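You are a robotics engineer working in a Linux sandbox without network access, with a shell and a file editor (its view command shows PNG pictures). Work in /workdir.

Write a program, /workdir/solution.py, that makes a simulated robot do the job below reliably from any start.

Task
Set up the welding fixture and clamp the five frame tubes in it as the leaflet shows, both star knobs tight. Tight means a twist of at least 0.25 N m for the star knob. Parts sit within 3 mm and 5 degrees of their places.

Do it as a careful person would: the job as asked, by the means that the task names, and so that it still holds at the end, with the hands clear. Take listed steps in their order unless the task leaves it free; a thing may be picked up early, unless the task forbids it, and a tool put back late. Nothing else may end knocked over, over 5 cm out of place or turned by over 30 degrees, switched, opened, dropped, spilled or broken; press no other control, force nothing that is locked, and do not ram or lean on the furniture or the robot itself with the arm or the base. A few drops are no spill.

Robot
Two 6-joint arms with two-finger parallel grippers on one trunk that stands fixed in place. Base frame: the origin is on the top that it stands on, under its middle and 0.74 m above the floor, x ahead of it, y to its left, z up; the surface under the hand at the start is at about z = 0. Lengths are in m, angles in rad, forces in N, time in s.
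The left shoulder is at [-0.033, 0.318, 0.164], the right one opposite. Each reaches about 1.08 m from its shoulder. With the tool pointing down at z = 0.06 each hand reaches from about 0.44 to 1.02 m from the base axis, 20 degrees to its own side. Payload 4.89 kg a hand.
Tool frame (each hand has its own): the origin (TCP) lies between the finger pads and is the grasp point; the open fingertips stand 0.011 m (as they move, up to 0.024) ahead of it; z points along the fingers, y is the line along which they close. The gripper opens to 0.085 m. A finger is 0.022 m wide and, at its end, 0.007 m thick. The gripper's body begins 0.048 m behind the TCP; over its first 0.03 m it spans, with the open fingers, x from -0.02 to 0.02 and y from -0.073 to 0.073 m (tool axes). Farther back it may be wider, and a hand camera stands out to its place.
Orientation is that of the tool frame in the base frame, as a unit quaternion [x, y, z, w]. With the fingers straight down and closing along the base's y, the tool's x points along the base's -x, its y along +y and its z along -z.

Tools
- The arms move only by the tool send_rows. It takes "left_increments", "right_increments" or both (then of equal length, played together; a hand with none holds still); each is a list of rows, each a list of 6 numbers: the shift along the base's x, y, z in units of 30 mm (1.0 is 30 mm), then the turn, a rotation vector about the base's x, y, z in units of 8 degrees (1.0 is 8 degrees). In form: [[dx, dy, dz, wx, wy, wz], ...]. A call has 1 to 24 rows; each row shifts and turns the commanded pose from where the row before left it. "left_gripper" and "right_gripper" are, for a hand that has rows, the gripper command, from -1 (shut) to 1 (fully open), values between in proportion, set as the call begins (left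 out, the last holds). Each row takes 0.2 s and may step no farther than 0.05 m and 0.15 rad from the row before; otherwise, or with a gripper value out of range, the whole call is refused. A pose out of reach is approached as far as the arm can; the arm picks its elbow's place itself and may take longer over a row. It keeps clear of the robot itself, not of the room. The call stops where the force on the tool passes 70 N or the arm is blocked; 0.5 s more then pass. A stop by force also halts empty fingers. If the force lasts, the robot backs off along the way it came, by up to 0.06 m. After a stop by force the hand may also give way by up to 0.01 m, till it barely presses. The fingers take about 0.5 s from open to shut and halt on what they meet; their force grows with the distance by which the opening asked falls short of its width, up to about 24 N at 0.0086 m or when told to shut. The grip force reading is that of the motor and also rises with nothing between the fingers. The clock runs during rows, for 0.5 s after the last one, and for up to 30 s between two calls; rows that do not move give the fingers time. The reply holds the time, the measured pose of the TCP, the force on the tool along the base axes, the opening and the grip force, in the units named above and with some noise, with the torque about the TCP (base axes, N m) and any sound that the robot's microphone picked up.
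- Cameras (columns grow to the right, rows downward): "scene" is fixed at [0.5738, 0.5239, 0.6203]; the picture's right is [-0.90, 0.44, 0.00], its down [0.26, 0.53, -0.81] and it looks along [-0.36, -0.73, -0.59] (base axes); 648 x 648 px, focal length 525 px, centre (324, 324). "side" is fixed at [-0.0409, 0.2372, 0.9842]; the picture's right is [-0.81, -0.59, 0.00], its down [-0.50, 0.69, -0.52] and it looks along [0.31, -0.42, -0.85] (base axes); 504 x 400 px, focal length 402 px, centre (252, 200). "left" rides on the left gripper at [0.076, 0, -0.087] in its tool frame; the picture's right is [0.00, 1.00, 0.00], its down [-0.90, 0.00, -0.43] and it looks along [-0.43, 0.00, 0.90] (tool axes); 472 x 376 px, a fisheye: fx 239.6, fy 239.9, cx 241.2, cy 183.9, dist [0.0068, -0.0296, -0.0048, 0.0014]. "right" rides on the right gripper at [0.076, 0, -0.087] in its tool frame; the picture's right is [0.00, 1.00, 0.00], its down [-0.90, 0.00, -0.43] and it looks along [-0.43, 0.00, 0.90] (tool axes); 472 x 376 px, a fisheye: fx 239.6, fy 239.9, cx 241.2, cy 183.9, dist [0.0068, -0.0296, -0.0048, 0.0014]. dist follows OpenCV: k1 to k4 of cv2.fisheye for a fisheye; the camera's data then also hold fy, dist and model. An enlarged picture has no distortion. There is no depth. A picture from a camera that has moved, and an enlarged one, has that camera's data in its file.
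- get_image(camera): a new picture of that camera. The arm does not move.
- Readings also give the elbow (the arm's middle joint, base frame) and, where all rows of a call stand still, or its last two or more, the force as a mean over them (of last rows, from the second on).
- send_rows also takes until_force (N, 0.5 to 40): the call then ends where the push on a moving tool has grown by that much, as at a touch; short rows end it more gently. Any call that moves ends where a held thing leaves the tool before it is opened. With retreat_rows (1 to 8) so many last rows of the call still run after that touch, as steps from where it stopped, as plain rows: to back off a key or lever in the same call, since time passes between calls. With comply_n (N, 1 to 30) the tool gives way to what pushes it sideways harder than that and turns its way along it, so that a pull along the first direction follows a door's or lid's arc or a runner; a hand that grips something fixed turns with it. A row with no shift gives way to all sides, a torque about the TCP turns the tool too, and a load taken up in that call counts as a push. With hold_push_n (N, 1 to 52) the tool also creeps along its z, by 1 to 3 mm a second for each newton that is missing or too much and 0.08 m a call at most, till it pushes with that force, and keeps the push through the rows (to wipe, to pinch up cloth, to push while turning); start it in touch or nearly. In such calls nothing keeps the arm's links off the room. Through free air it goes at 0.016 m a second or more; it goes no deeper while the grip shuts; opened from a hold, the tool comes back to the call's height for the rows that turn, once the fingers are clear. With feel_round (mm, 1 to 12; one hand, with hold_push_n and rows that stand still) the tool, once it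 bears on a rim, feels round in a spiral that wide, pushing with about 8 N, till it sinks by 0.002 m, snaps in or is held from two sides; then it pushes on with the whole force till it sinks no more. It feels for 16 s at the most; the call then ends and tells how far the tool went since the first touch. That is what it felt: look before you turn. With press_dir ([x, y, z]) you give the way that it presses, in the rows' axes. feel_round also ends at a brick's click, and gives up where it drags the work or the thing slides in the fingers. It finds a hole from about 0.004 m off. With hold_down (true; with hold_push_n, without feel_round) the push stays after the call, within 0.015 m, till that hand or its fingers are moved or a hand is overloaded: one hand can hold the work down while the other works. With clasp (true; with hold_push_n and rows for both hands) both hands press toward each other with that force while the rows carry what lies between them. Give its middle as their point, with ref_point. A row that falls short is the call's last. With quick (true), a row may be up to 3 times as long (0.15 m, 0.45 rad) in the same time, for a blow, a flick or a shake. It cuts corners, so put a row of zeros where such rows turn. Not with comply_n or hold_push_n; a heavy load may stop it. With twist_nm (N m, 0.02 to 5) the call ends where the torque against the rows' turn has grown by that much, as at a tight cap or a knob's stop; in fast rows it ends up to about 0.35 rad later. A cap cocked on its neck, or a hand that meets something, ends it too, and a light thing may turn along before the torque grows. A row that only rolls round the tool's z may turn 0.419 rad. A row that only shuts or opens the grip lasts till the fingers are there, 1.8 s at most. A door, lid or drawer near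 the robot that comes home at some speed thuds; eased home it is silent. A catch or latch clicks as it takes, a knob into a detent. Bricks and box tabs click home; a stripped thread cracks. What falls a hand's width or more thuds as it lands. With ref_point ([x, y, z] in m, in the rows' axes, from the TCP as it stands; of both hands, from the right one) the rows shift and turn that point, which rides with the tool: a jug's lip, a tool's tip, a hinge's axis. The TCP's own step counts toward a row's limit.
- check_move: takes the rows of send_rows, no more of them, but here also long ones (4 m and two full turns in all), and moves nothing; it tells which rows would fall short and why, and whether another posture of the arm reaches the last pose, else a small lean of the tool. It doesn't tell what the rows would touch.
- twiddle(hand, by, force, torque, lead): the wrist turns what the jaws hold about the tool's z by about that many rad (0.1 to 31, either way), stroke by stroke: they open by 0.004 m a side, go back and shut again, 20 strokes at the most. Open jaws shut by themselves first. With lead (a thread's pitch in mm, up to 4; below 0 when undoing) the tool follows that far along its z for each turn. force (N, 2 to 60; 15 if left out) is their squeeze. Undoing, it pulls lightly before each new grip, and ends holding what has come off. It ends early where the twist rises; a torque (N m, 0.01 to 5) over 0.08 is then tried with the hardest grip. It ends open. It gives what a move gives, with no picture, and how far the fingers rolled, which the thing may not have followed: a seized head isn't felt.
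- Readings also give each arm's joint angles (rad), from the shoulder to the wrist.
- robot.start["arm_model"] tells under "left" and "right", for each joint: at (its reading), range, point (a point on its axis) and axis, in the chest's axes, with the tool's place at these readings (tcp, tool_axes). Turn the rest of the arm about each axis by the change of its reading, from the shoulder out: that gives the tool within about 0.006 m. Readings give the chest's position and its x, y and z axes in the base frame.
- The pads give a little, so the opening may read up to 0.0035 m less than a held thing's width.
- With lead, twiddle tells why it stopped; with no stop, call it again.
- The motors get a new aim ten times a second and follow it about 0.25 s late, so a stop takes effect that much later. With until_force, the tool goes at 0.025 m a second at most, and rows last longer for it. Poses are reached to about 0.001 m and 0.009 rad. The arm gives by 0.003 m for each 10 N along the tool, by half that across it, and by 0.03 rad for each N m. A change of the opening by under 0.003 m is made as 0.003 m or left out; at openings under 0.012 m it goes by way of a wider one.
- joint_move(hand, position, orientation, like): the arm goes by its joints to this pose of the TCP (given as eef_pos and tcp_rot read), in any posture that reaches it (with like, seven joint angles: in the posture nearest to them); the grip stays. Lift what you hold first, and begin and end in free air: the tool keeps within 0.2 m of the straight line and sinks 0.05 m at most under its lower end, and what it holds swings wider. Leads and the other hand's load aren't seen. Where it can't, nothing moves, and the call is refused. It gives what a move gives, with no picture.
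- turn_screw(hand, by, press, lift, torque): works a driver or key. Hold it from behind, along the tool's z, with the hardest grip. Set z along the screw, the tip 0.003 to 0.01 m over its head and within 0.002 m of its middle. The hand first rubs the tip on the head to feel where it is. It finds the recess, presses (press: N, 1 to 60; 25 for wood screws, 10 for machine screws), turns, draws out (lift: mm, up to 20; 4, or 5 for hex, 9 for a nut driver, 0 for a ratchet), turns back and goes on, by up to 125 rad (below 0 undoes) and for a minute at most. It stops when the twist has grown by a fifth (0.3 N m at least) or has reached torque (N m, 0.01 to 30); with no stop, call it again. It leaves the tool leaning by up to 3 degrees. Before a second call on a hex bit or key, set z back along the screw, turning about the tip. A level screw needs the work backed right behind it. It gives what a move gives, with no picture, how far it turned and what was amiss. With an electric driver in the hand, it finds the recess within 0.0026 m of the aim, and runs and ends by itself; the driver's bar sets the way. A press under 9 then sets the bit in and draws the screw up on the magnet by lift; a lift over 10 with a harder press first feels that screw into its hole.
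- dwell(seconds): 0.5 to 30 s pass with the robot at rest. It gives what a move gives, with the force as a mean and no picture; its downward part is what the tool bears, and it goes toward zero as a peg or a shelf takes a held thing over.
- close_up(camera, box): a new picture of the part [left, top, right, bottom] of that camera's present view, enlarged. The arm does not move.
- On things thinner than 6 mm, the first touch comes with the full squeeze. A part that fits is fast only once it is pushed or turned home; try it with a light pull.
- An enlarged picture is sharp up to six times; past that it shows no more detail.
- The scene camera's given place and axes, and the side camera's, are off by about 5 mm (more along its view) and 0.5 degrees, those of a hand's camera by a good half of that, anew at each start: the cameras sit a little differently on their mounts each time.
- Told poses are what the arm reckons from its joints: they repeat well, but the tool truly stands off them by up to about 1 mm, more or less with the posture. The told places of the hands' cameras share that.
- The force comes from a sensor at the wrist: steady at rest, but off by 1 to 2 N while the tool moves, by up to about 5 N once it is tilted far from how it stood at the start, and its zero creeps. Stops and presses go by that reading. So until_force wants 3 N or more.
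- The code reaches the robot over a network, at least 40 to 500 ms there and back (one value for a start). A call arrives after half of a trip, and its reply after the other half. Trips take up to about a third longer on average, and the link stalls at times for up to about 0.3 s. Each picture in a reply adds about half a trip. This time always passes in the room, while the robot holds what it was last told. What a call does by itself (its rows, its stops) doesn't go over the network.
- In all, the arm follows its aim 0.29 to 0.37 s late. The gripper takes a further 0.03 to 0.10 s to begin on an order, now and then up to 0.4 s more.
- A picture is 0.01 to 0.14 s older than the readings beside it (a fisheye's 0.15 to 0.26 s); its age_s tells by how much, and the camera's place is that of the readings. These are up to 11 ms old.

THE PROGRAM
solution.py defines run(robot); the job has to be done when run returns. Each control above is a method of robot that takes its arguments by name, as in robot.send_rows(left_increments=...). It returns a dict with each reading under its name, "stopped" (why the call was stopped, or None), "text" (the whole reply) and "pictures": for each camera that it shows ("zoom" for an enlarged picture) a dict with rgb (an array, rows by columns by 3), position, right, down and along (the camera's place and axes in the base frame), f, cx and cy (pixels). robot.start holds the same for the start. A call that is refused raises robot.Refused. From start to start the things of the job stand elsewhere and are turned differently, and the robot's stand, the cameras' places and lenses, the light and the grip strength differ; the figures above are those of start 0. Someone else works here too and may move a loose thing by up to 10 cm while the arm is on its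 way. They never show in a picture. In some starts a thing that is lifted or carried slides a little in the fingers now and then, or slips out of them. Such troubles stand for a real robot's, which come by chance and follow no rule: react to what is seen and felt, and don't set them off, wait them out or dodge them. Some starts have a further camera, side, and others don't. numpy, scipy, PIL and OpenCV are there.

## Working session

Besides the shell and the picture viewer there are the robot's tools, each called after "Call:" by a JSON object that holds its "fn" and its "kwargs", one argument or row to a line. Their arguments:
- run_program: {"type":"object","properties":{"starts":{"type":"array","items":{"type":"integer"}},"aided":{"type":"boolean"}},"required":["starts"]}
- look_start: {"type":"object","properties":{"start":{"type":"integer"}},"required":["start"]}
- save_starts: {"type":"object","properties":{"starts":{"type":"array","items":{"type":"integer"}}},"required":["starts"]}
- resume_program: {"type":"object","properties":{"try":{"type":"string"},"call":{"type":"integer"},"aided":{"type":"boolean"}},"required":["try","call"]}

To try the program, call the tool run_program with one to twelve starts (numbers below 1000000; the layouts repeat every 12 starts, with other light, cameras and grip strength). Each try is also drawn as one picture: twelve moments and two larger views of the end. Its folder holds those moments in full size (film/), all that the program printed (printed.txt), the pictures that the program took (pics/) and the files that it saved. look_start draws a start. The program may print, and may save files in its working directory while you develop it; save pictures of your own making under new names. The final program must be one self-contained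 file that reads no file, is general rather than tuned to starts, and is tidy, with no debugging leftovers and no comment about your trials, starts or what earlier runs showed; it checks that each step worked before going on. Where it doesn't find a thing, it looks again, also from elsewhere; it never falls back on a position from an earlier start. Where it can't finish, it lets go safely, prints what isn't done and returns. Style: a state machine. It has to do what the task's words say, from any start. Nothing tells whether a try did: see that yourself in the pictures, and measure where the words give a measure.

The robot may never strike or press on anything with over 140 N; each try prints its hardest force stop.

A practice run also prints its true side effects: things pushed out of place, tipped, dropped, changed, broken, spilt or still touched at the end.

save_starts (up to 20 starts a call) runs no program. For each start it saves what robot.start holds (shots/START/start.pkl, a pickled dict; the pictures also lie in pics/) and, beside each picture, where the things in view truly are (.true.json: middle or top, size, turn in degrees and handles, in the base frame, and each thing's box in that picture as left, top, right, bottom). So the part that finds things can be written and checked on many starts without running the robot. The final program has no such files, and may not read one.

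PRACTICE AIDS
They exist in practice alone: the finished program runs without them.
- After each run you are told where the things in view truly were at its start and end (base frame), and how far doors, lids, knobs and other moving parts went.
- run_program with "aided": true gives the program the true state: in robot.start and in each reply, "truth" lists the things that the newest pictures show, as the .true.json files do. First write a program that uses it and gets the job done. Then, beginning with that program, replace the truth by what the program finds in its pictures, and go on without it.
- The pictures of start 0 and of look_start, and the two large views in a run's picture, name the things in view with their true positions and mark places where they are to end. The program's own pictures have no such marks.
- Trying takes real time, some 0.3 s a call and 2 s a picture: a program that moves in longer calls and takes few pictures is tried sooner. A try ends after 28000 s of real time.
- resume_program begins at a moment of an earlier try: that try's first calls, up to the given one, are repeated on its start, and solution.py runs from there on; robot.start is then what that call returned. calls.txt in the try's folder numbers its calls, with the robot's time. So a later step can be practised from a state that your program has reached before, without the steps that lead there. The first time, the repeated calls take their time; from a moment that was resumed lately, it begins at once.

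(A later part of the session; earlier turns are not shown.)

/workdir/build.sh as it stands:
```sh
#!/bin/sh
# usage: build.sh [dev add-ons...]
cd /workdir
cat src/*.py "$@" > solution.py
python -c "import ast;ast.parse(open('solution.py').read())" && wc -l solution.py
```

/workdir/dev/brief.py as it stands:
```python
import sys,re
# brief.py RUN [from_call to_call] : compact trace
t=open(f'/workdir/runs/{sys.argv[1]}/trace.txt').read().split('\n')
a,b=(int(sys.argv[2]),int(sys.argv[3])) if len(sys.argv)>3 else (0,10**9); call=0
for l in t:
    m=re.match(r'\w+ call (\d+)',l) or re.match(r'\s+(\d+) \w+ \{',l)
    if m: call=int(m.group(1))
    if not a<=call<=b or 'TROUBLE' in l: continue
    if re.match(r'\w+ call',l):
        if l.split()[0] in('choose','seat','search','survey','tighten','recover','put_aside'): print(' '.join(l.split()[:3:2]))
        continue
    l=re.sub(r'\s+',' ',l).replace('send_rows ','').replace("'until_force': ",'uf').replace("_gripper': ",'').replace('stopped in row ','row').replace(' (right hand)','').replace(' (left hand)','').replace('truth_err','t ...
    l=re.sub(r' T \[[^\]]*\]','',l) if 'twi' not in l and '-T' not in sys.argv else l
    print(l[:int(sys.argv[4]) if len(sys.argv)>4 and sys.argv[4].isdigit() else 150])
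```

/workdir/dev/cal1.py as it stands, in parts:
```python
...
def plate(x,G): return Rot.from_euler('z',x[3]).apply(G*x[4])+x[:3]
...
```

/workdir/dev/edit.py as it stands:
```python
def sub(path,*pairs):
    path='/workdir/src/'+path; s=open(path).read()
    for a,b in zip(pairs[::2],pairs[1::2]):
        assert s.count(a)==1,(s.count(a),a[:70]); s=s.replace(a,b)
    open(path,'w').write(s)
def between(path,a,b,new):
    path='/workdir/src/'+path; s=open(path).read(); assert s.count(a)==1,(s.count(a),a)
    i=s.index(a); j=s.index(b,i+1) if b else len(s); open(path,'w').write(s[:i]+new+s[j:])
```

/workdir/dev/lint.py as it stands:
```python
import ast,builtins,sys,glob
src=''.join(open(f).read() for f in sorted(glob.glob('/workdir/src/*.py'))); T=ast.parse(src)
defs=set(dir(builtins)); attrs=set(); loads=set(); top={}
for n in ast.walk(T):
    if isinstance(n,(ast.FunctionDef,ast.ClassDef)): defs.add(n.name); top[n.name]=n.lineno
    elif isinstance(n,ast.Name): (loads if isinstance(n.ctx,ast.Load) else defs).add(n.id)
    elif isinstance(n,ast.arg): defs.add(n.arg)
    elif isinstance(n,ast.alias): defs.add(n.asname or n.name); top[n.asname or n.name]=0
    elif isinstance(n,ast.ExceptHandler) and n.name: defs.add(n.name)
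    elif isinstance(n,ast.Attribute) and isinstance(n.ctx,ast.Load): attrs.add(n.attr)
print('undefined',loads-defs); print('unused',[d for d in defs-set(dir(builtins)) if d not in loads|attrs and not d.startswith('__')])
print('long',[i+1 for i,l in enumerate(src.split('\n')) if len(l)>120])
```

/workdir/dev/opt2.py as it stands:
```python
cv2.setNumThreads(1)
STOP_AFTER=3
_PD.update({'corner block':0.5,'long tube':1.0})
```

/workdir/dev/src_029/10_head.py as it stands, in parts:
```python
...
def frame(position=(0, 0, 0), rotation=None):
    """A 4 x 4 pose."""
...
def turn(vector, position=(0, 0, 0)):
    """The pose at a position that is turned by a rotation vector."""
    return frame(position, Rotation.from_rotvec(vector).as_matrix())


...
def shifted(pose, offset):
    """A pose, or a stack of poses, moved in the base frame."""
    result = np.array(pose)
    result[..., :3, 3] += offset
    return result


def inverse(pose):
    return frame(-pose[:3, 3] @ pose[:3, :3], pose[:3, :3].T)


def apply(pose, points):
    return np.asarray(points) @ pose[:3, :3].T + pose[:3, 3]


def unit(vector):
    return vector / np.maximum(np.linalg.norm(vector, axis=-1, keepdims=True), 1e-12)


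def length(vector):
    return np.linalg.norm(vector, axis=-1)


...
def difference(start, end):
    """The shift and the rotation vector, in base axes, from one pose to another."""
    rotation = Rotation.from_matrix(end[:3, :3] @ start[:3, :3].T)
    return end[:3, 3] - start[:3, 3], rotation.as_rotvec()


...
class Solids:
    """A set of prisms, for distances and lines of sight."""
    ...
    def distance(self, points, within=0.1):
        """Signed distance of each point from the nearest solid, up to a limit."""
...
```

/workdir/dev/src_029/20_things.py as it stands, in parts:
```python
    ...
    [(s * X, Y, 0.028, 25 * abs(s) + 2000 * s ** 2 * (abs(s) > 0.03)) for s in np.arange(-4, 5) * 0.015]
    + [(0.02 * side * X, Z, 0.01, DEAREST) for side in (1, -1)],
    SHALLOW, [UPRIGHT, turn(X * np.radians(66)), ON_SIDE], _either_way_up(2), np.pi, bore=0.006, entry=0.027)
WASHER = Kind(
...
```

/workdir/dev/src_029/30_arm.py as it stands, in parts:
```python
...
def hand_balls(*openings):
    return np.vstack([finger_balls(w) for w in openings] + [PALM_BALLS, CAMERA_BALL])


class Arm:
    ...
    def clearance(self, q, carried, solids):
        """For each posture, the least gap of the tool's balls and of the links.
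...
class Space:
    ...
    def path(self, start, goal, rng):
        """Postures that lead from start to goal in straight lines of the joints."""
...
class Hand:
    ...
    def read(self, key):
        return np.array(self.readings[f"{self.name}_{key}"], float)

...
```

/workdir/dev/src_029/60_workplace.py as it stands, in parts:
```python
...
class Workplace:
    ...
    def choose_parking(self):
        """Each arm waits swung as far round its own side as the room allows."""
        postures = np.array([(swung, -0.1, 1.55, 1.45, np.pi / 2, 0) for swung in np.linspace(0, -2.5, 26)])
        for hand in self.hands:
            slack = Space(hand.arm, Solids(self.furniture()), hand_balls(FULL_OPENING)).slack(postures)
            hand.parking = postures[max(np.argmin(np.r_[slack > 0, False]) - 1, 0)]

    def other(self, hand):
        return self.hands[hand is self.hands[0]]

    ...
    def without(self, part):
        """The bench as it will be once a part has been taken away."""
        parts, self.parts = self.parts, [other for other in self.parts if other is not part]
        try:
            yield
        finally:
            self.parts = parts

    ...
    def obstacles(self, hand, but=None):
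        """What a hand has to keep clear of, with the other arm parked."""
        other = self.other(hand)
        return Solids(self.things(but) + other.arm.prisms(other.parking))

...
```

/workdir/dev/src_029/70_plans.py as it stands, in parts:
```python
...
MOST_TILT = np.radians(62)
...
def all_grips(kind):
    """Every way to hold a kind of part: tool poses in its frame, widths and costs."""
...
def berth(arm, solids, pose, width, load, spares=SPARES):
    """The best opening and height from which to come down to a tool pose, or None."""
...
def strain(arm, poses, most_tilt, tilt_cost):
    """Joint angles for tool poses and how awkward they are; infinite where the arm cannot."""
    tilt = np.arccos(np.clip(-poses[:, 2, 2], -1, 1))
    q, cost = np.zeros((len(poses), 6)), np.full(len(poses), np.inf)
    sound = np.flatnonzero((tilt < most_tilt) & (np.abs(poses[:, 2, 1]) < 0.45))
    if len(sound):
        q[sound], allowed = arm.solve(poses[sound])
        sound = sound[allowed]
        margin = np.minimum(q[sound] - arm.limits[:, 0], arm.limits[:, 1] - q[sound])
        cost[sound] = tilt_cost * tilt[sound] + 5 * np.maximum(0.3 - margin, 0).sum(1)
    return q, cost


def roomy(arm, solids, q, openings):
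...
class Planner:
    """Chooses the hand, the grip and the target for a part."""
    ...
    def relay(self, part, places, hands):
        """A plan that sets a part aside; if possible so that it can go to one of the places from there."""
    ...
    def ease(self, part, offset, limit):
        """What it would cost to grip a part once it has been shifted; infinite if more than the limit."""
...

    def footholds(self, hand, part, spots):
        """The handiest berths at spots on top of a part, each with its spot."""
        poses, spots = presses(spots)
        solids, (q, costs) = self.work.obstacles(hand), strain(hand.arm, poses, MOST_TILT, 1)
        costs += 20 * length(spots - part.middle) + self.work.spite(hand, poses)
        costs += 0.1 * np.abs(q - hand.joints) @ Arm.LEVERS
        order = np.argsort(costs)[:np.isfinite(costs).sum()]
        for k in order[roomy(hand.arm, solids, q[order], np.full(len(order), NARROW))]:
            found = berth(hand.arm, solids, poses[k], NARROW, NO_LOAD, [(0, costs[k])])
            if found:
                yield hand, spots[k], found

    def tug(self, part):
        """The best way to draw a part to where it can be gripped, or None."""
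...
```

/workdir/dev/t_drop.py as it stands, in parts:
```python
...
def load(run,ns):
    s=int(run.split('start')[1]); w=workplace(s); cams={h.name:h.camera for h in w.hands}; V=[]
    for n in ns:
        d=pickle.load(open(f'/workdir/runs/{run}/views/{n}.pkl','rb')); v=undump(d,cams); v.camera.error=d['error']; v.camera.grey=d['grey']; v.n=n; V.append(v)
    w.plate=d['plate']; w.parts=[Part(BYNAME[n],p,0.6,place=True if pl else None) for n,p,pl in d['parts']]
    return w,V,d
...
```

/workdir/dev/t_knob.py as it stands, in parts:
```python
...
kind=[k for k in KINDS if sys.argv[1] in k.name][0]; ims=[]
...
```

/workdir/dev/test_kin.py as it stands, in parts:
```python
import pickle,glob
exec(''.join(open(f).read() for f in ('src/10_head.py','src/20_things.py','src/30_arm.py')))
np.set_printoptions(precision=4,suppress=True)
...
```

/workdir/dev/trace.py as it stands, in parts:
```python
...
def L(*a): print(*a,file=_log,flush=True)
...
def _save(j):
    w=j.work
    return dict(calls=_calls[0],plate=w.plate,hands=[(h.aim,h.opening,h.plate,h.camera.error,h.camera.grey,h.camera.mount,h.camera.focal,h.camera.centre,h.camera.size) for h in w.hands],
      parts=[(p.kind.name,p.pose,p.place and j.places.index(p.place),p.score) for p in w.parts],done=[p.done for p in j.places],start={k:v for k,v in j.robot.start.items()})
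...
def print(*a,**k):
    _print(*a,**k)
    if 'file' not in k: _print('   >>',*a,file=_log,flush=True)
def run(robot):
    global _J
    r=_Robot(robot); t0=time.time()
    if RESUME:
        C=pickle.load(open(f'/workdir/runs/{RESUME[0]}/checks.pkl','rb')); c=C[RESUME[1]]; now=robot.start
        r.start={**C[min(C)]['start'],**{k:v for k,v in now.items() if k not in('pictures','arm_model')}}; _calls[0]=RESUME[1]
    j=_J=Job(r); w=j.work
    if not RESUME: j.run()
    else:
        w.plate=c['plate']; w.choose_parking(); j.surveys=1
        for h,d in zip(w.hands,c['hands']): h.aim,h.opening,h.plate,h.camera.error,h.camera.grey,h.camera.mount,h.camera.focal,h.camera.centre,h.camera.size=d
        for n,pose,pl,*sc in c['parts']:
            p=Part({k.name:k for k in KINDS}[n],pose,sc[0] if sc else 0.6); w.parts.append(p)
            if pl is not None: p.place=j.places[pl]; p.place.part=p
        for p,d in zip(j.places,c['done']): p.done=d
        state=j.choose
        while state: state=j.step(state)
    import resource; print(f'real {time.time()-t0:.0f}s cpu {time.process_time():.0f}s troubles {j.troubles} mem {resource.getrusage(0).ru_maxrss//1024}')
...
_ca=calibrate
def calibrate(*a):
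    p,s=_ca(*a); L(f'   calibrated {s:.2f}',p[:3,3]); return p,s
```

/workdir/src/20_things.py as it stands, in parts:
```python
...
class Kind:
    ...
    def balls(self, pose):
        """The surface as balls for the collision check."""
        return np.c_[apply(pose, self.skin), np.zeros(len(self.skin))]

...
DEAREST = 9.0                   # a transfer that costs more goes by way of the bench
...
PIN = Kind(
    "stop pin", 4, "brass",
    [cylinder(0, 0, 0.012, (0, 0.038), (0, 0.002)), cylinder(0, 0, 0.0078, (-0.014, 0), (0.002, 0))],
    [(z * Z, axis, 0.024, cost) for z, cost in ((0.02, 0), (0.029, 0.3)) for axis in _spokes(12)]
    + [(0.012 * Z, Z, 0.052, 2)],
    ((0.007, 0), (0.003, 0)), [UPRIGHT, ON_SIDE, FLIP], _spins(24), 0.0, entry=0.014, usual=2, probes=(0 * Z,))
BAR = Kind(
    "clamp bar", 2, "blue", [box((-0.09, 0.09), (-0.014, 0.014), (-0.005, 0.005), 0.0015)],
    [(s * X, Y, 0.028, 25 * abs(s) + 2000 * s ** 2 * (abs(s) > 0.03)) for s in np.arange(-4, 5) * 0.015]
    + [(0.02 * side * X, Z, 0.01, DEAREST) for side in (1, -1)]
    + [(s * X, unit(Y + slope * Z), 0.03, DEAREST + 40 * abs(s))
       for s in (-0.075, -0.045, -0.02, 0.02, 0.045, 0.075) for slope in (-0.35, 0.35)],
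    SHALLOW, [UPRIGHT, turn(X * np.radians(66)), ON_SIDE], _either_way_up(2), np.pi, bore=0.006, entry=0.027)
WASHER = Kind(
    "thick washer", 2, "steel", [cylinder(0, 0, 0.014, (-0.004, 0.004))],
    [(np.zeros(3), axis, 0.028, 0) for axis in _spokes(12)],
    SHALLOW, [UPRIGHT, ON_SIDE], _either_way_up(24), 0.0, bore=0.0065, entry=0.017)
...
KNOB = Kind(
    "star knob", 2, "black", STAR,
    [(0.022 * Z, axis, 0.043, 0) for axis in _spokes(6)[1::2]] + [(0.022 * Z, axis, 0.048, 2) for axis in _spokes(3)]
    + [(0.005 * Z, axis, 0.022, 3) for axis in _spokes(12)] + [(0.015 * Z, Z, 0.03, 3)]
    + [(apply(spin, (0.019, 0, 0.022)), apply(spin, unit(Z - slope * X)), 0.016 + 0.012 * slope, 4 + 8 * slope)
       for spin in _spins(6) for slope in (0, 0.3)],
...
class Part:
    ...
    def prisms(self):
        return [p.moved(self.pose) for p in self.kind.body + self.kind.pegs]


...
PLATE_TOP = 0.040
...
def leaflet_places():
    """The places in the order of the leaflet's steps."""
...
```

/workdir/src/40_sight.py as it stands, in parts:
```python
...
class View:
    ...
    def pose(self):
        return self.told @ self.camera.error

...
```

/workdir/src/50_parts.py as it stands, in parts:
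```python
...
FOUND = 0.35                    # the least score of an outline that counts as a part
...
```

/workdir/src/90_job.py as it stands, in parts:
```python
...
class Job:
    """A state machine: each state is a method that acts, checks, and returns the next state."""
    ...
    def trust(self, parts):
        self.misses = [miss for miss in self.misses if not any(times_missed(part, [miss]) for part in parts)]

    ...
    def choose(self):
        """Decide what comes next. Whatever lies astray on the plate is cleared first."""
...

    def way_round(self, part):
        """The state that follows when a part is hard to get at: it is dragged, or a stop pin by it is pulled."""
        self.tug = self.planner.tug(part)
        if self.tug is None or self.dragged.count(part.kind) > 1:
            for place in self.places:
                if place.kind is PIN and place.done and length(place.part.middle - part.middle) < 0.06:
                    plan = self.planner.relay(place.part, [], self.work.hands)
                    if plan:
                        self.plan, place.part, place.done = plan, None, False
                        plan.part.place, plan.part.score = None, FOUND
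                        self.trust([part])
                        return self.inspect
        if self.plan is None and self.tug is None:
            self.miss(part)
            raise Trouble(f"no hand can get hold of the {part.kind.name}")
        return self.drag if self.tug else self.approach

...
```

```bash
cd /workdir; export OMP_NUM_THREADS=1; python dev/brief.py 029_start91 1790 1985 200 | grep -v "^recover\|^search" | grep -i "bar\|>>" | head -30; cat > /tmp/t3.py <<'EOF'
exec(open('/workdir/dev/t_drop.py').read().split("if __name__")[0])
def diagnose(w,part):
    grips,widths,costs=all_grips(part.kind)
    for h in w.hands:
        S=w.obstacles(h,but=part); q,e=strain(h.arm,part.pose@grips,MOST_TILT,2); k=np.flatnonzero(np.isfinite(e))
        print(h.name,len(grips),'reachable',len(k)); rows=[]
        for g in k:
            tool,links=h.arm.clearance(q[g][None],hand_balls(widths[g]+0.008),S)
            rows.append((tool.min(),links[0],g,np.argmin(tool)))
        rows.sort(key=lambda r:-min(r[0],r[1]-0.007))
        for t,l,g,b in rows[:6]:
            P=part.pose@grips[g]; print(f'   tool {t*1000:.1f} link {l*1000:.1f} w {widths[g]:.3f} cost {costs[g]:.1f} at',np.round(P[:3,3]-w.plate[:3,3],3),'z',np.round(P[:3,2],2),'y',np.round(P[:3,1],2),'ball',np.round(apply(P,hand_balls(widths[g]+.008)[b,:3])-w.plate[:3,3],3),'berth',berth(h.arm,S,P,widths[g],part.kind.balls(inverse(grips[g]))) is not None)
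if __name__=='__main__':
  w,V,d=load('029_start91',range(111,115)); w.choose_parking()
  p=Part(BAR,w.plate@turn(-X*np.arctan2(.53,.85),(0.021,0.045,0.038))); w.parts.append(p); diagnose(w,p)
  w,V,d=load('028_start76',range(130,134)); w.choose_parking()
  p=Part(WASHER,w.plate@turn(-X*0.14,(-0.001,0.215,-0.032))); w.parts.append(p); diagnose(w,p)
EOF
python /tmp/t3.py
```

```text
 found clamp bar 0.56 [0.426 -0.495 .077] up [0. -0.5 0.86] te [-0.7 0.4 0.3] tilt 145 
 >> choose: no hand can get hold of the clamp bar
 found clamp bar 0.39 [0.54 -0.616 .055] up [0. 0.92 -0.39] 
 >> choose: no hand can get hold of the clamp bar
 found clamp bar 0.44 [0.427 -0.502 .093] up [-.01 0.99 0.15] te [-0.4 -6.9 15.6] tilt 145 
 plan right clamp bar [0.427 -0.502 .093] -> [.07 -0.31 -.03] cost 21.4 tilt 18/28
 approach v392 clamp bar score 0.39/0.44 at [0.427 -0.502 .093] te [-0.2 -6.8 15.6] tilt 145
 >> grasp: the fingers shut to 0 mm on the clamp bar
 found clamp bar 0.35 [0.406 -0.615 .081] up [0. 0.7 0.71] te [0.8 -0.6 10.9] tilt 0 
 found clamp bar 0.41 [0.438 -0.487 .071] up [-0. -.05 1.] te [11.1 -0.2 0.5] tilt 180 
 plan right clamp bar [0.438 -0.487 .071] -> [-.05 -0.34 -.04] cost 1.8 tilt 3/0
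 approach v404 clamp bar score 0.52/0.41 at [0.438 -0.487 .071] te [11. -0.3 0.5] tilt 180
 plan right clamp bar [0.356 -0.88 .005] -> step 7, clamp bar 2 of 2 cost 1.2 tilt 0/0
 inspect v410 clamp bar score 0.35/0.41 at [0.357 -0.88 .005] te [9.6 -8.8 -0.] tilt 180
 >> inspect: the clamp bar does not show as it did
 found clamp bar 0.82 [0.348 -0.871 .005] up [0. 0. 1.] te [0.5 0.1 -0.] tilt 180 
 plan right clamp bar [0.348 -0.871 .005] -> step 7, clamp bar 2 of 2 cost 1.2 tilt 0/0
 approach v415 clamp bar score 0.97/0.82 at [0.347 -0.871 .005] te [0.3 -0.1 -0.] tilt 180
right 4276 reachable 312
   tool 15.2 link 38.0 w 0.030 cost 11.6 at [0.04  0.05  0.062] z [-0.26 -0.21 -0.94] y [-0.    0.98 -0.22] ball [0.023 0.028 0.048] berth True
   tool 15.2 link 38.0 w 0.030 cost 12.2 at [0.04  0.05  0.062] z [-0.26 -0.21 -0.94] y [ 0.   -0.98  0.22] ball [0.023 0.028 0.048] berth True
   tool 15.1 link 38.0 w 0.030 cost 10.4 at [0.041 0.05  0.061] z [-0.26 -0.21 -0.94] y [-0.    0.98 -0.22] ball [0.025 0.027 0.046] berth True
   tool 15.1 link 38.0 w 0.030 cost 11.0 at [0.041 0.05  0.061] z [-0.26 -0.21 -0.94] y [ 0.   -0.98  0.22] ball [0.025 0.027 0.046] berth True
   tool 14.6 link 38.0 w 0.030 cost 9.8 at [0.036 0.049 0.058] z [ 0.26 -0.21 -0.94] y [-0.    0.98 -0.22] ball [0.052 0.071 0.033] berth True
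   tool 14.6 link 38.0 w 0.030 cost 9.8 at [0.036 0.049 0.058] z [ 0.26 -0.21 -0.94] y [ 0.   -0.98  0.22] ball [0.052 0.071 0.033] berth True
left 4276 reachable 135
   tool -3.9 link 2.9 w 0.030 cost 10.4 at [-0.011  0.049  0.058] z [ 0.26 -0.21 -0.94] y [-0.    0.98 -0.22] ball [-0.002  0.071  0.05 ] berth False
   tool -3.9 link 2.9 w 0.030 cost 11.0 at [-0.011  0.049  0.058] z [ 0.26 -0.21 -0.94] y [ 0.   -0.98  0.22] ball [-0.002  0.071  0.05 ] berth False
   tool -3.0 link 2.7 w 0.030 cost 11.6 at [-0.012  0.05   0.058] z [ 0.26 -0.21 -0.94] y [-0.    0.98 -0.22] ball [-0.004  0.071  0.051] berth False
   tool -3.0 link 2.7 w 0.030 cost 12.2 at [-0.012  0.05   0.058] z [ 0.26 -0.21 -0.94] y [ 0.   -0.98  0.22] ball [-0.004  0.071  0.051] berth False
   tool 2.2 link 2.1 w 0.030 cost 13.2 at [-0.023  0.05   0.062] z [ 0.26 -0.21 -0.94] y [-0.    0.98 -0.22] ball [-0.006  0.072  0.038] berth False
   tool 2.2 link 2.1 w 0.030 cost 12.6 at [-0.023  0.05   0.062] z [ 0.26 -0.21 -0.94] y [ 0.   -0.98  0.22] ball [-0.006  0.072  0.038] berth False
right 2880 reachable 772
   tool 1.7 link 38.0 w 0.028 cost 0.0 at [-0.001  0.218 -0.011] z [ 0.   -0.14 -0.99] y [1. 0. 0.] ball [ 0.021  0.223 -0.031] berth True
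   tool 1.7 link 38.0 w 0.028 cost 0.0 at [-0.001  0.218 -0.011] z [ 0.   -0.14 -0.99] y [-1. -0.  0.] ball [ 0.021  0.223 -0.031] berth True
   tool 1.0 link 38.0 w 0.028 cost 2.4 at [-0.001  0.224 -0.009] z [ 0.   -0.62 -0.79] y [1. 0. 0.] ball [-0.019  0.201 -0.02 ] berth False
   tool 1.0 link 36.4 w 0.028 cost 1.8 at [-0.001  0.224 -0.009] z [ 0.   -0.62 -0.79] y [-1. -0.  0.] ball [ 0.024  0.201 -0.02 ] berth False
   tool 0.2 link 38.0 w 0.028 cost 0.0 at [-0.001  0.212 -0.011] z [-0.    0.12 -0.99] y [1. 0. 0.] ball [ 0.021  0.204 -0.001] berth False
   tool 0.2 link 38.0 w 0.028 cost 0.0 at [-0.001  0.212 -0.011] z [-0.    0.12 -0.99] y [-1. -0.  0.] ball [-0.023  0.204 -0.001] berth False
left 2880 reachable 718
   tool 1.7 link 17.3 w 0.028 cost 0.0 at [-0.001  0.218 -0.011] z [ 0.   -0.14 -0.99] y [1. 0. 0.] ball [ 0.021  0.223 -0.031] berth True
   tool 1.7 link 17.3 w 0.028 cost 0.0 at [-0.001  0.218 -0.011] z [ 0.   -0.14 -0.99] y [-1. -0.  0.] ball [ 0.021  0.223 -0.031] berth True
   tool 1.0 link 27.4 w 0.028 cost 2.4 at [-0.001  0.224 -0.009] z [ 0.   -0.62 -0.79] y [1. 0. 0.] ball [ 0.017  0.201 -0.02 ] berth False
   tool 1.0 link 27.4 w 0.028 cost 1.8 at [-0.001  0.224 -0.009] z [ 0.   -0.62 -0.79] y [-1. -0.  0.] ball [ 0.017  0.201 -0.02 ] berth False
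   tool 0.2 link 13.1 w 0.028 cost 0.0 at [-0.001  0.212 -0.011] z [-0.    0.12 -0.99] y [1. 0. 0.] ball [ 0.021  0.204 -0.001] berth False
   tool 0.2 link 13.1 w 0.028 cost 0.0 at [-0.001  0.212 -0.011] z [-0.    0.12 -0.99] y [-1. -0.  0.] ball [-0.023  0.204 -0.001] berth False
```

```bash
cd /workdir; cat > /tmp/e5.py <<'EOF'
import sys; sys.path.insert(0,'/workdir/dev')
from edit import *
sub('20_things.py','''    + [(0.02 * side * X, Z, 0.01, DEAREST) for side in (1, -1)]
    + [(s * X, unit(Y + slope * Z), 0.03, DEAREST + 40 * abs(s))
       for s in (-0.075, -0.045, -0.02, 0.02, 0.045, 0.075) for slope in (-0.35, 0.35)],
''','''    + [(0.02 * side * X, Z, 0.01, DEAREST) for side in (1, -1)],
''')
sub('70_plans.py','''    tilt = np.arccos(np.clip(-poses[:, 2, 2], -1, 1))
''','''    tilt, slope = np.arccos(np.clip(-poses[:, 2, 2], -1, 1)), np.abs(poses[:, 2, 1])
''','(np.abs(poses[:, 2, 1]) < 0.45))','(slope < 0.65))',
'''    return q, cost

''','''    return q, cost + 40 * np.maximum(slope - 0.45, 0) + 4 * (slope > 0.45)

''',
'''    def footholds(self''','''    def hindrances(self, part, places):
        """The places of the stop pins and bars that are close to a part, the most hindering first."""
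        costs = {}
        for place in places:
            if place.done and place.kind in (PIN, BAR):
                gap = Solids(place.part.prisms()).distance(part.middle)
                if gap < 0.048:
                    with self.work.without(place.part):
                        costs[place] = min(self.ease(part, 0, 2 * DEAREST), 2 * DEAREST) + 100 * gap
        return sorted(costs, key=costs.get)

    def footholds(self''')
between('90_job.py','    def way_round(self, part):','        if self.plan is None and self.tug is None:','''    def topmost(self, place):
        """The last place that has been filled on top of a place, or that place itself."""
        return [other for other in self.places if other.part and length((other.pose - place.pose)[:2, 3]) < 0.001][-1]

    def way_round(self, part):
        """The state that follows when a part is hard to get at: it is dragged, or what hinders is taken out again."""
        self.tug = self.planner.tug(part)
        if self.tug is None or self.dragged.count(part.kind) > 1:
            for place in map(self.topmost, self.planner.hindrances(part, self.places)):
                plan = place.kind is not KNOB and self.planner.relay(place.part, [], self.work.hands)
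                if plan:
                    self.plan, place.part, place.done = plan, None, False
                    plan.part.place, plan.part.score = None, FOUND
                    self.trust([part])
                    return self.inspect
''')
EOF
python /tmp/e5.py; export OMP_NUM_THREADS=1; python dev/t_knob.py bar 029_start91:111:114 029_start91:153:156; cat > /tmp/t4.py <<'EOF'
exec(open('/workdir/dev/t_drop.py').read().split("if __name__")[0])
w,V,d=load('029_start92',range(220,222)); w.choose_parking()
for h in w.hands: h.plate=w.plate
j=Job.__new__(Job); j.work=w; j.planner=Planner(w); j.places=leaflet_places(); j.dragged=[]; j.misses=[]; j.setbacks=0; j.surveys=1
for pl in j.places:
    for p in w.parts:
        if p.kind is pl.kind and p.place is True and length(p.pose[:3,3]-apply(w.plate,pl.pose[:3,3]))<0.004: pl.part,p.place,pl.done=p,pl,True
p=Part(WASHER,frame((0.3592,-0.5017,0.044)),0.6); w.parts.append(p)
for it in range(12):
    j.fresh=[q for q in w.parts if q.place is None]; t=time.time(); s=j.choose(); pl=j.plan
    print(f'{time.time()-t:.0f}s',s.__name__,pl and (pl.hand.name,pl.part.kind.name,np.round(pl.part.middle-w.plate[:3,3],3),pl.place.label if pl.place else pl.target[:3,3],round(pl.cost,1),pl.pick.lift),j.tug and j.tug.way if s.__name__=='drag' else '')
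    if s.__name__=='drag': j.tug.part.pose=shifted(j.tug.part.pose,j.tug.way); continue
    if not pl: break
    pl.part.pose=w.plate@pl.target
    if pl.place: pl.place.part,pl.part.place,pl.place.done=pl.part,pl.place,True
EOF
python /tmp/t4.py
```

```text
029_start91:111:114 26s [(np.float64(0.66), array([0.021, 0.045, 0.038]), array([-0.01,  0.53,  0.85]))]
    1s plan right width 0.028 open 0.05 cost 9.6 pick 0.0 tilt 32 -> [0. 0. 1.]
029_start91:153:156 26s [(np.float64(0.64), array([0.021, 0.046, 0.037]), array([-0.01,  0.53,  0.85]))]
    1s plan right width 0.028 open 0.05 cost 9.6 pick 0.0 tilt 32 -> [0. 0. 1.]
4s inspect ('right', 'thick washer', array([ 0.   , -0.075,  0.039]), array([-0.08 , -0.31 , -0.036]), np.float64(0.7), np.float64(0.036)) 
4s inspect ('right', 'clamp bar', array([ 0.   , -0.075,  0.03 ]), array([ 0.07 , -0.31 , -0.035]), np.float64(1.1), np.float64(0.036)) 
1s approach ('right', 'thick washer', array([-0.046, -0.063,  0.004]), array([-0.2  , -0.31 , -0.036]), np.float64(1.7), np.float64(0.036)) 
0s approach ('right', 'clamp bar', array([ 0.07 , -0.31 , -0.035]), 'step 7, clamp bar 1 of 2', np.float64(0.6), np.float64(0.065)) 
0s approach ('right', 'thick washer', array([-0.08 , -0.31 , -0.036]), 'step 8, thick washer 1 of 2', np.float64(0.2), np.float64(0.065)) 
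0s approach ('right', 'thick washer', array([-0.2  , -0.31 , -0.036]), 'step 8, thick washer 2 of 2', np.float64(0.4), np.float64(0.065)) 
1s approach ('right', 'star knob', array([-0.092, -0.451, -0.018]), 'step 9, star knob 2 of 2', np.float64(0.6), np.float64(0.065)) 
0s approach ('right', 'star knob', array([-0.267, -0.416, -0.018]), 'step 9, star knob 1 of 2', np.float64(0.6), np.float64(0.065)) 
0s finish None 
```

```bash
cd /workdir; python - <<'EOF'
s=open('dev/trace.py').read()
s=s.replace("hands=[(h.aim,h.opening,h.plate,","hands=[(h.aim,h.opening,h.camera.plate,")
s=s.replace("for h,d in zip(w.hands,c['hands']): h.aim,h.opening,h.plate,h.camera.error,h.camera.grey,h.camera.mount,h.camera.focal,h.camera.centre,h.camera.size=d",
"for h,d in zip(w.hands,c['hands']):\n            h.aim,h.opening,h.camera.plate,h.camera.error,h.camera.grey,h.camera.mount,h.camera.focal,h.camera.centre,h.camera.size=d\n            h.plate=turn(Z*difference(np.eye(4),h.camera.plate)[1][2],(*h.camera.plate[:2,3],PLATE_TOP))")
s=s.replace("p,s=_ca(*a); L(f'   calibrated {s:.2f}',p[:3,3]); return p,s","s=_ca(*a); L(f'   calibrated {s:.2f}',a[0].plate is not None and a[0].plate[:3,3]); return s")
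open('dev/trace.py','w').write(s)
EOF
printf 'cv2.setNumThreads(1)\nRESUME=("029_start92",1326)\n' > dev/opt2.py; ./build.sh dev/trace.py dev/opt2.py; python dev/lint.py
```

```text
2764 solution.py
undefined set()
unused ['_']
long []
```

Call:
{"fn": "resume_program", "kwargs": {
  "try": "029_start92",
  "call": 1326,
  "aided": true
}}

```text
start 92: the program ran to its end; ended at 4273 s after 438 calls; force stops 0; side effects: none; picture: runs/030_start92/film.png
truly, at the start (base frame, m): corner block middle [0.377, -0.055, 0.022], turned -90.0 degrees; corner block middle [0.377, -0.16, 0.022], turned -90.0 degrees; corner block middle [0.594, -0.159, 0.019], turned -131.0 degrees; corner block middle [0.482, -0.16, 0.022], turned -90.0 degrees; stop pin middle [0.143, -0.049, 0.026], turned -5.0 degrees; stop pin middle [0.488, -0.227, 0.026], turned -83.0 degrees; stop pin middle [0.326, 0.04, 0.026], turned 112.0 degrees; stop pin middle [0.579, 0.006, 0.012], turned -86.0 degrees; long tube middle [0.233, -0.234, 0.013], turned -88.0 degrees; long tube middle [0.234, -0.609, 0.013], turned -89.0 degrees; short tube middle [0.353, -0.748, 0.013], turned -72.0 degrees; short tube middle [0.141, -0.576, 0.013], turned 41.0 degrees; short tube middle [0.138, -0.761, 0.013], turned 0.0 degrees; clamp bar middle [0.515, -0.774, 0.005], turned -79.0 degrees; thick washer middle [0.072, -0.662, 0.004], turned -151.0 degrees; clamp bar middle [0.639, -0.798, 0.005], turned 69.0 degrees
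truly, at the end (base frame, m): corner block middle [0.33, -0.59, 0.044], turned -180.0 degrees; corner block middle [0.48, -0.59, 0.044], turned -90.0 degrees; corner block middle [0.48, -0.29, 0.044], turned 0.0 degrees; corner block middle [0.33, -0.29, 0.044], turned 90.0 degrees; stop pin middle [0.405, -0.415, 0.052], turned -94.0 degrees; stop pin middle [0.405, -0.315, 0.052], turned -96.0 degrees; stop pin middle [0.405, -0.465, 0.052], turned -101.0 degrees; stop pin middle [0.405, -0.565, 0.052], turned 39.0 degrees; long tube middle [0.481, -0.44, 0.053], turned -90.0 degrees; long tube middle [0.329, -0.44, 0.053], turned -90.0 degrees; short tube middle [0.404, -0.591, 0.053], turned 0.0 degrees; short tube middle [0.406, -0.44, 0.053], turned 180.0 degrees; short tube middle [0.406, -0.289, 0.053], turned -180.0 degrees; clamp bar middle [0.404, -0.366, 0.07], turned 0.0 degrees; thick washer middle [0.405, -0.365, 0.079], turned 29.0 degrees; clamp bar middle [0.405, -0.516, 0.07], turned 0.0 degrees
No thick washer is known.
No thick washer is known.
inspect: the thick washer does not show as it did
The fixture is set up and both knobs are tight.
real 1077s cpu 169s troubles 1 mem 298
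```

```bash
cd /workdir; python dev/brief.py 030_start92 1326 1800 200 | grep -v "^ [0-9]* {" | head -80
```

```text
choose 1326
 >> No thick washer is known.
survey 1326
 stock v0-17 35s gone []
 known [(knob, np.float64(0.65)), (knob, np.float64(0.5))]
choose 1383
 >> No thick washer is known.
survey 1383
 stock v18-35 33s gone []
 found thick washer 0.37 [0.34 -0.284 .074] up [-.01 1. -.01] 
 known [(knob, np.float64(0.65)), (knob, np.float64(0.5)), (sher, np.float64(0.37))]
choose 1443
 plan right thick washer [0.34 -0.284 .074] -> [-0.26 0.38 -.03] cost 9.1 tilt 1/0
 inspect v36 thick washer score 0.10/0.37 at [0.338 -0.283 .074] 
 >> inspect: the thick washer does not show as it did
recover 1448
search 1450
 stock v37-40 6s gone []
survey 1463
 stock v41-58 34s gone []
 found thick washer 0.49 [0.359 -0.502 .044] up [0. 0. 1.] te [-0.8 -0.8 0.] tilt 0 
 known [(knob, np.float64(0.65)), (knob, np.float64(0.5)), (sher, np.float64(0.49))]
choose 1519
search 1519
 stock v59-62 6s gone []
 found thick washer 0.62 [0.359 -0.502 .044] up [0. 0. 1.] te [-0.9 -1.2 0.] tilt 0 
choose 1531
 plan right thick washer [0.405 -0.514 .079] -> [-.08 -0.31 -.04] cost 0.6 tilt 0/0
 inspect v63 thick washer score 0.88/0.35 at [0.404 -0.515 .079] 
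 plan right thick washer [0.404 -0.515 .079] -> [-.08 -0.31 -.04] cost 0.6 tilt 0/0
 approach v64 thick washer score 0.69/0.35 at [0.404 -0.514 .079] 
 held v65 
seat 1547
choose 1552
search 1552
 stock v66-69 6s gone []
 found thick washer 0.64 [0.359 -0.502 .044] up [0. 0. 1.] te [-0.9 -0.9 0.] tilt 0 
choose 1566
 plan right clamp bar [0.405 -0.514 .07] -> [.07 -0.31 -.04] cost 1.1 tilt 0/0
 inspect v70 clamp bar score 0.96/0.35 at [0.405 -0.516 .07] te [-0.8 -0. 0.] tilt 180
 plan right clamp bar [0.405 -0.516 .07] -> [.07 -0.31 -.04] cost 1.4 tilt 0/0
 approach v71 clamp bar score 0.99/0.35 at [0.405 -0.516 .07] te [-0.7 0.1 0.] tilt 180
 held v72 te [-0.7 0.3 -0.4] tilt 180
seat 1582
choose 1587
 plan right thick washer [0.359 -0.502 .044] -> [-0.2 -0.31 -.04] cost 1.8 tilt 0/0
 inspect v73 thick washer score 0.73/0.64 at [0.359 -0.501 .044] te [-0.5 -0.3 0.] tilt 0
 plan right thick washer [0.359 -0.501 .044] -> [-0.2 -0.31 -.04] cost 1.8 tilt 0/0
 approach v74 thick washer score 0.69/0.64 at [0.36 -0.501 .044] te [-0.3 -0.5 0.] tilt 0
 held v75 te [0.3 -0. -0.4] tilt 0
seat 1605
choose 1610
 plan right clamp bar [0.475 -0.749 .005] -> step 7, clamp bar 1 of 2 cost 0.6 tilt 0/0
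 inspect v76 clamp bar score 0.94/0.35 at [0.474 -0.751 .005] te [-1.1 -0.3 -0.] tilt 180
 plan right clamp bar [0.474 -0.751 .005] -> step 7, clamp bar 1 of 2 cost 0.5 tilt 0/0
 approach v77 clamp bar score 0.86/0.35 at [0.474 -0.751 .005] te [-1. -0.3 -0.] tilt 180
 held v78 te [-1. 0.1 0.] tilt 180
seat 1626
 depth right clamp bar .0
choose 1631
 verify v79 clamp bar score 0.98/.00 at [0.404 -0.516 .069] te [-0.5 -0.1 -0.7] tilt 180
choose 1635
 plan right thick washer [0.325 -0.749 .004] -> step 8, thick washer 1 of 2 cost 0.2 tilt 0/0
 inspect v80 thick washer score 0.96/0.35 at [0.324 -0.751 .004] 
 plan right thick washer [0.324 -0.751 .004] -> step 8, thick washer 1 of 2 cost 0.2 tilt 0/0
 approach v81 thick washer score 0.95/0.35 at [0.324 -0.751 .004] 
 held v82 
seat 1650
 depth right thick washer .0
choose 1655
 verify v83 thick washer score 0.80/.00 at [0.404 -0.516 .078] 
choose 1659
 plan right thick washer [0.205 -0.749 .004] -> step 8, thick washer 2 of 2 cost 0.4 tilt 0/0
 inspect v84 thick washer score 0.96/0.64 at [0.204 -0.752 .004] te [0. -0.6 -0.] tilt 0
 plan right thick washer [0.204 -0.752 .004] -> step 8, thick washer 2 of 2 cost 0.4 tilt 0/0
 approach v85 thick washer score 0.97/0.64 at [0.204 -0.751 .004] te [-0.1 -0.4 -0.] tilt 0
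 held v86 te [0.1 0.2 0.1] tilt 0
seat 1675
 depth right thick washer -0.1
choose 1680
```

```bash
cd /workdir; python dev/brief.py 029_start89 365 420 330 | head -70; grep -n "glide" runs/029_start89/trace.txt | cut -c1-700
```

```text
 365 {uf5} [0.1147 0.1196 .0375] F [-0.3 1.4 0.2] w .046 
 366 {left-1.0} [0.1147 0.1196 .0376] F [-0.4 1. 1.1] w .024 
 367 {uf25} [0.1146 0.1203 0.1026] F [-0.1 0.6 -2.5] w .024 
 >> DROP corner block [0.1894 -.0012 0.133]
 369 {left-0.15} [0.2011 -.025 0.1484] F [-0.1 1.5 0.3] w .0364 heard: thud
 370 {left-1.0} [0.2011 -.0249 0.1484] F [0.2 1.5 0.] w .0 
 >> carry: dropped
recover 370
 373 {left-0.72} [0.2011 -.0249 0.1484] F [0. 1.7 0.2] w .012 
search 373
 374 {left1.0} [0.2011 -.0249 0.1483] F [0.1 1.5 0.1] w .0852 
 stock v72-75 2s gone []
 found corner block 0.82 [0.166 .015 .026] up [0.2 0.2 0.96] te [0.1 -0.9 -4.1] tilt 23 
choose 387
 plan left corner block [0.166 .015 .026] -> step 2, corner block 1 of 4 cost 1.8 tilt 17/0
 388 {left-0.11} [0.283 .0447 0.2231] F [0.3 -1. -1.2] w .0376 
 approach v76 corner block score 0.74/0.82 at [0.166 .015 .027] te [-0.1 -0.9 -2.6] tilt 23
 393 {uf6} [0.1416 -.0131 .0636] F [-0.3 0.6 1.3] w .0376 
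 394 {uf5} [0.1463 -.0073 .0366] F [-0.9 0.4 1.1] w .0376 
 395 {left-1.0} [0.1462 -.0074 .0372] F [-2. 0.2 2.9] w .0244 
 396 {uf25} [0.1459 -.0071 0.1025] F [-0.8 0.5 -1.7] w .0248 
 glide left [0.899 0.939 0.705 1.646 1.571 0.901] -> [0.8981 0.9553 0.7791 1.7344 1.5708 0.8971] got [0.894 0.948 0.756 1.707 1.567 0.897] left joints allow a turn about the tools z of: [3.84, -2.094]
 >> carry: the left arm did not get where it was sent (it fell short)
recover 398
 401 {uf25} [0.4745 -0.3153 0.1233] F [0.4 0.7 -2.5] w .024 
 glide left [0.899 0.944 0.747 1.693 1.573 0.901] -> [0.8981 0.9553 0.7791 1.7344 1.5708 0.8971] got [0.894 0.949 0.754 1.705 1.569 0.895] left joints allow a turn about the tools z of: [3.84, -2.094]
 >> carry: the left arm did not get where it was sent (it fell short)
recover 402
 405 {uf25} [0.4753 -0.316 0.1246] F [0.4 0.2 -2.5] w .024 
put_aside 405
 plan left corner block [-.005 .025 .018] -> [-0.23 0.13 -.03] cost 2.5 tilt 0/20
 held v77 te [28.2 -24.5 5.6] tilt 119
seat 409
 410 {uf10} [0.1458 -.0069 0.1025] F [0.1 0.5 -1.4] w .024 
 411 {uf8} [0.1461 -.0066 .0824] F [-0.5 1.2 -1.2] w .024 row7: TOUCH
 >> seat: the corner block met something 26 mm too early
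recover 411
 414 {uf25} [0.1463 -.0066 0.1524] F [-0.5 0.1 -1.8] w .024 
put_aside 414
 plan left corner block [-.005 .025 .018] -> [-0.27 0.24 -.04] cost 3.4 tilt 20/17
 >> DROP corner block [0.1412 .0817 0.1132]
 416 {left-0.15} [0.1316 .0548 0.1247] F [-0.9 0. 0.4] w .0364 
 417 {left-1.0} [0.1316 .0548 0.1247] F [-1. 0.3 0.4] w .0 
 >> carry: dropped
recover 417
 420 {left-0.72} [0.1316 .0548 0.1247] F [-0.9 0.1 0.3] w .012 
258:   glide left [0.899 0.939 0.705 1.646 1.571 0.901] -> [0.8981 0.9553 0.7791 1.7344 1.5708 0.8971] got [0.894 0.948 0.756 1.707 1.567 0.897] left joints allow a turn about the tool's z of: [3.84, -2.094]
264:   glide left [0.899 0.944 0.747 1.693 1.573 0.901] -> [0.8981 0.9553 0.7791 1.7344 1.5708 0.8971] got [0.894 0.949 0.754 1.705 1.569 0.895] left joints allow a turn about the tool's z of: [3.84, -2.094]
832:   glide left [ 0.84   0.     2.676  3.526  2.279 -2.618] -> [ 0.8518  0.4867  1.6175  2.582   1.3478 -0.4036] got [ 0.853  0.469  1.649  2.606  1.386 -0.476] left joints allow a turn about the tool's z of: [2.443, -3.491] stopped in row 21 (left hand): the held thing left the tool; the commanded pose is now the measured one
```

```bash
cd /workdir; python dev/brief.py 029_start87 0 1040 200 | grep -B7 -A6 ">> grasp\|>> approach" | grep -v "^recover\|^search" | head -90
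```

```text
 plan right long tube [0.226 0.132 .013] -> step 3, long tube 2 of 2 cost 1.1 tilt 0/0
 inspect v58 long tube score 0.90/0.79 at [0.226 0.13 .013] te [-0.1 -0.3 -0.5] tilt 0
 plan right long tube [0.226 0.13 .013] -> step 3, long tube 2 of 2 cost 0.9 tilt 0/0
 340 {right-.08} [0.3071 0.19 0.2739] F [-0.3 -1. 0.] w .0389 
 approach v59 long tube score 0.85/0.79 at [0.225 0.13 .013] te [-0.6 -0.3 -0.5] tilt 0
 345 {uf6} [0.2256 0.1293 .0573] F [0.2 -0.5 0.] w .0389 
 346 {uf5} [0.2254 0.1294 .0471] F [-0.4 -0.4 1.3] w .0389 row6: TOUCH
 >> grasp: the fingers met something 18 mm above the long tube
 348 {uf25} [0.2252 0.1293 0.1177] F [0.2 -0.5 -0.8] w .0389 
 350 {right1.0} [0.2252 0.1293 0.1175] F [-0.1 -0.6 -0.9] w .0848 
 stock v60-63 2s gone []
 found long tube 0.78 [0.216 0.19 .013] up [0. 1. 0.] te [-1.1 -0.6 -0.5] tilt 0 
--
 found thick washer 0.70 [0.381 0.147 .044] up [0. 0. 1.] 
choose 796
 plan left thick washer [0.381 0.147 .044] -> step 8, thick washer 2 of 2 cost 2.0 tilt 0/0
 801 {left0.18} [-0.2181 0.7946 0.3917] F [0.2 -0.2 -0.3] w .0505 
 approach v118 thick washer score 0.79/0.70 at [0.382 0.148 .044] 
 807 {uf6} [0.3851 0.1521 .0944] F [-0.2 -0.1 -0.2] w .0505 
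 808 {uf5} [0.3858 0.1524 .073] F [-0.3 -0.4 -0.2] w .0505 row10: TOUCH
 >> grasp: the fingers met something 6 mm above the thick washer
 811 {uf25} [0.3848 0.1522 0.1322] F [-0.2 -0.2 0.1] w .0505 
 812 {left1.0} [0.3848 0.1522 0.1322] F [-0.3 -0.2 0.] w .0853 
 stock v119-122 5s gone []
 found thick washer 0.74 [0.382 0.149 .044] up [0. 0. 1.] 
--
 846 {right1.0} [0.3981 0.1059 0.1399] F [-0.6 -0.4 -1.1] w .0853 
 stock v124-127 5s gone []
 found thick washer 0.55 [0.394 0.101 .075] up [0.37 -0.47 0.8] 
choose 859
 plan right thick washer [0.394 0.101 .075] -> step 8, thick washer 2 of 2 cost 2.3 tilt 37/0
 860 {right0.18} [0.4429 0.1238 0.2551] F [-1.1 -1.9 -0.6] w .0505 
 approach v128 thick washer score 0.21/0.55 at [0.393 0.101 .075] 
 >> approach: the thick washer does not show where it should be
 866 {uf25} [0.3916 0.1096 0.1525] F [-1.2 -2.3 -1.8] w .0505 
 868 {right1.0} [0.3917 0.1094 0.1524] F [-1.2 -2.2 -1.8] w .0853 
 stock v129-132 5s gone []
 found thick washer 0.55 [0.394 0.101 .075] up [0.33 -0.42 0.84] 
choose 880
 plan right thick washer [0.394 0.101 .075] -> step 8, thick washer 2 of 2 cost 2.8 tilt 32/0
 881 {right0.18} [0.3124 0.1426 0.2405] F [-0.8 -1.7 -1.4] w .0505 
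 approach v133 thick washer score 0.13/0.55 at [0.393 0.101 .075] 
 >> approach: the thick washer does not show where it should be
 886 {uf25} [0.3865 0.1088 0.1478] F [-1.2 -0.9 -1.7] w .0505 
 888 {right1.0} [0.3865 0.1089 0.1479] F [-1.1 -0.8 -1.6] w .0853 
 stock v134-137 5s gone []
 found thick washer 0.57 [0.393 0.101 .075] up [0.31 -0.43 0.85] 
```

```bash
cd /workdir; ./build.sh; python dev/lint.py; cp solution.py dev/plain_v2.py; grep -n "truth\|pickle\|open(" solution.py
```

```text
2645 solution.py
undefined set()
unused ['_']
long []
```

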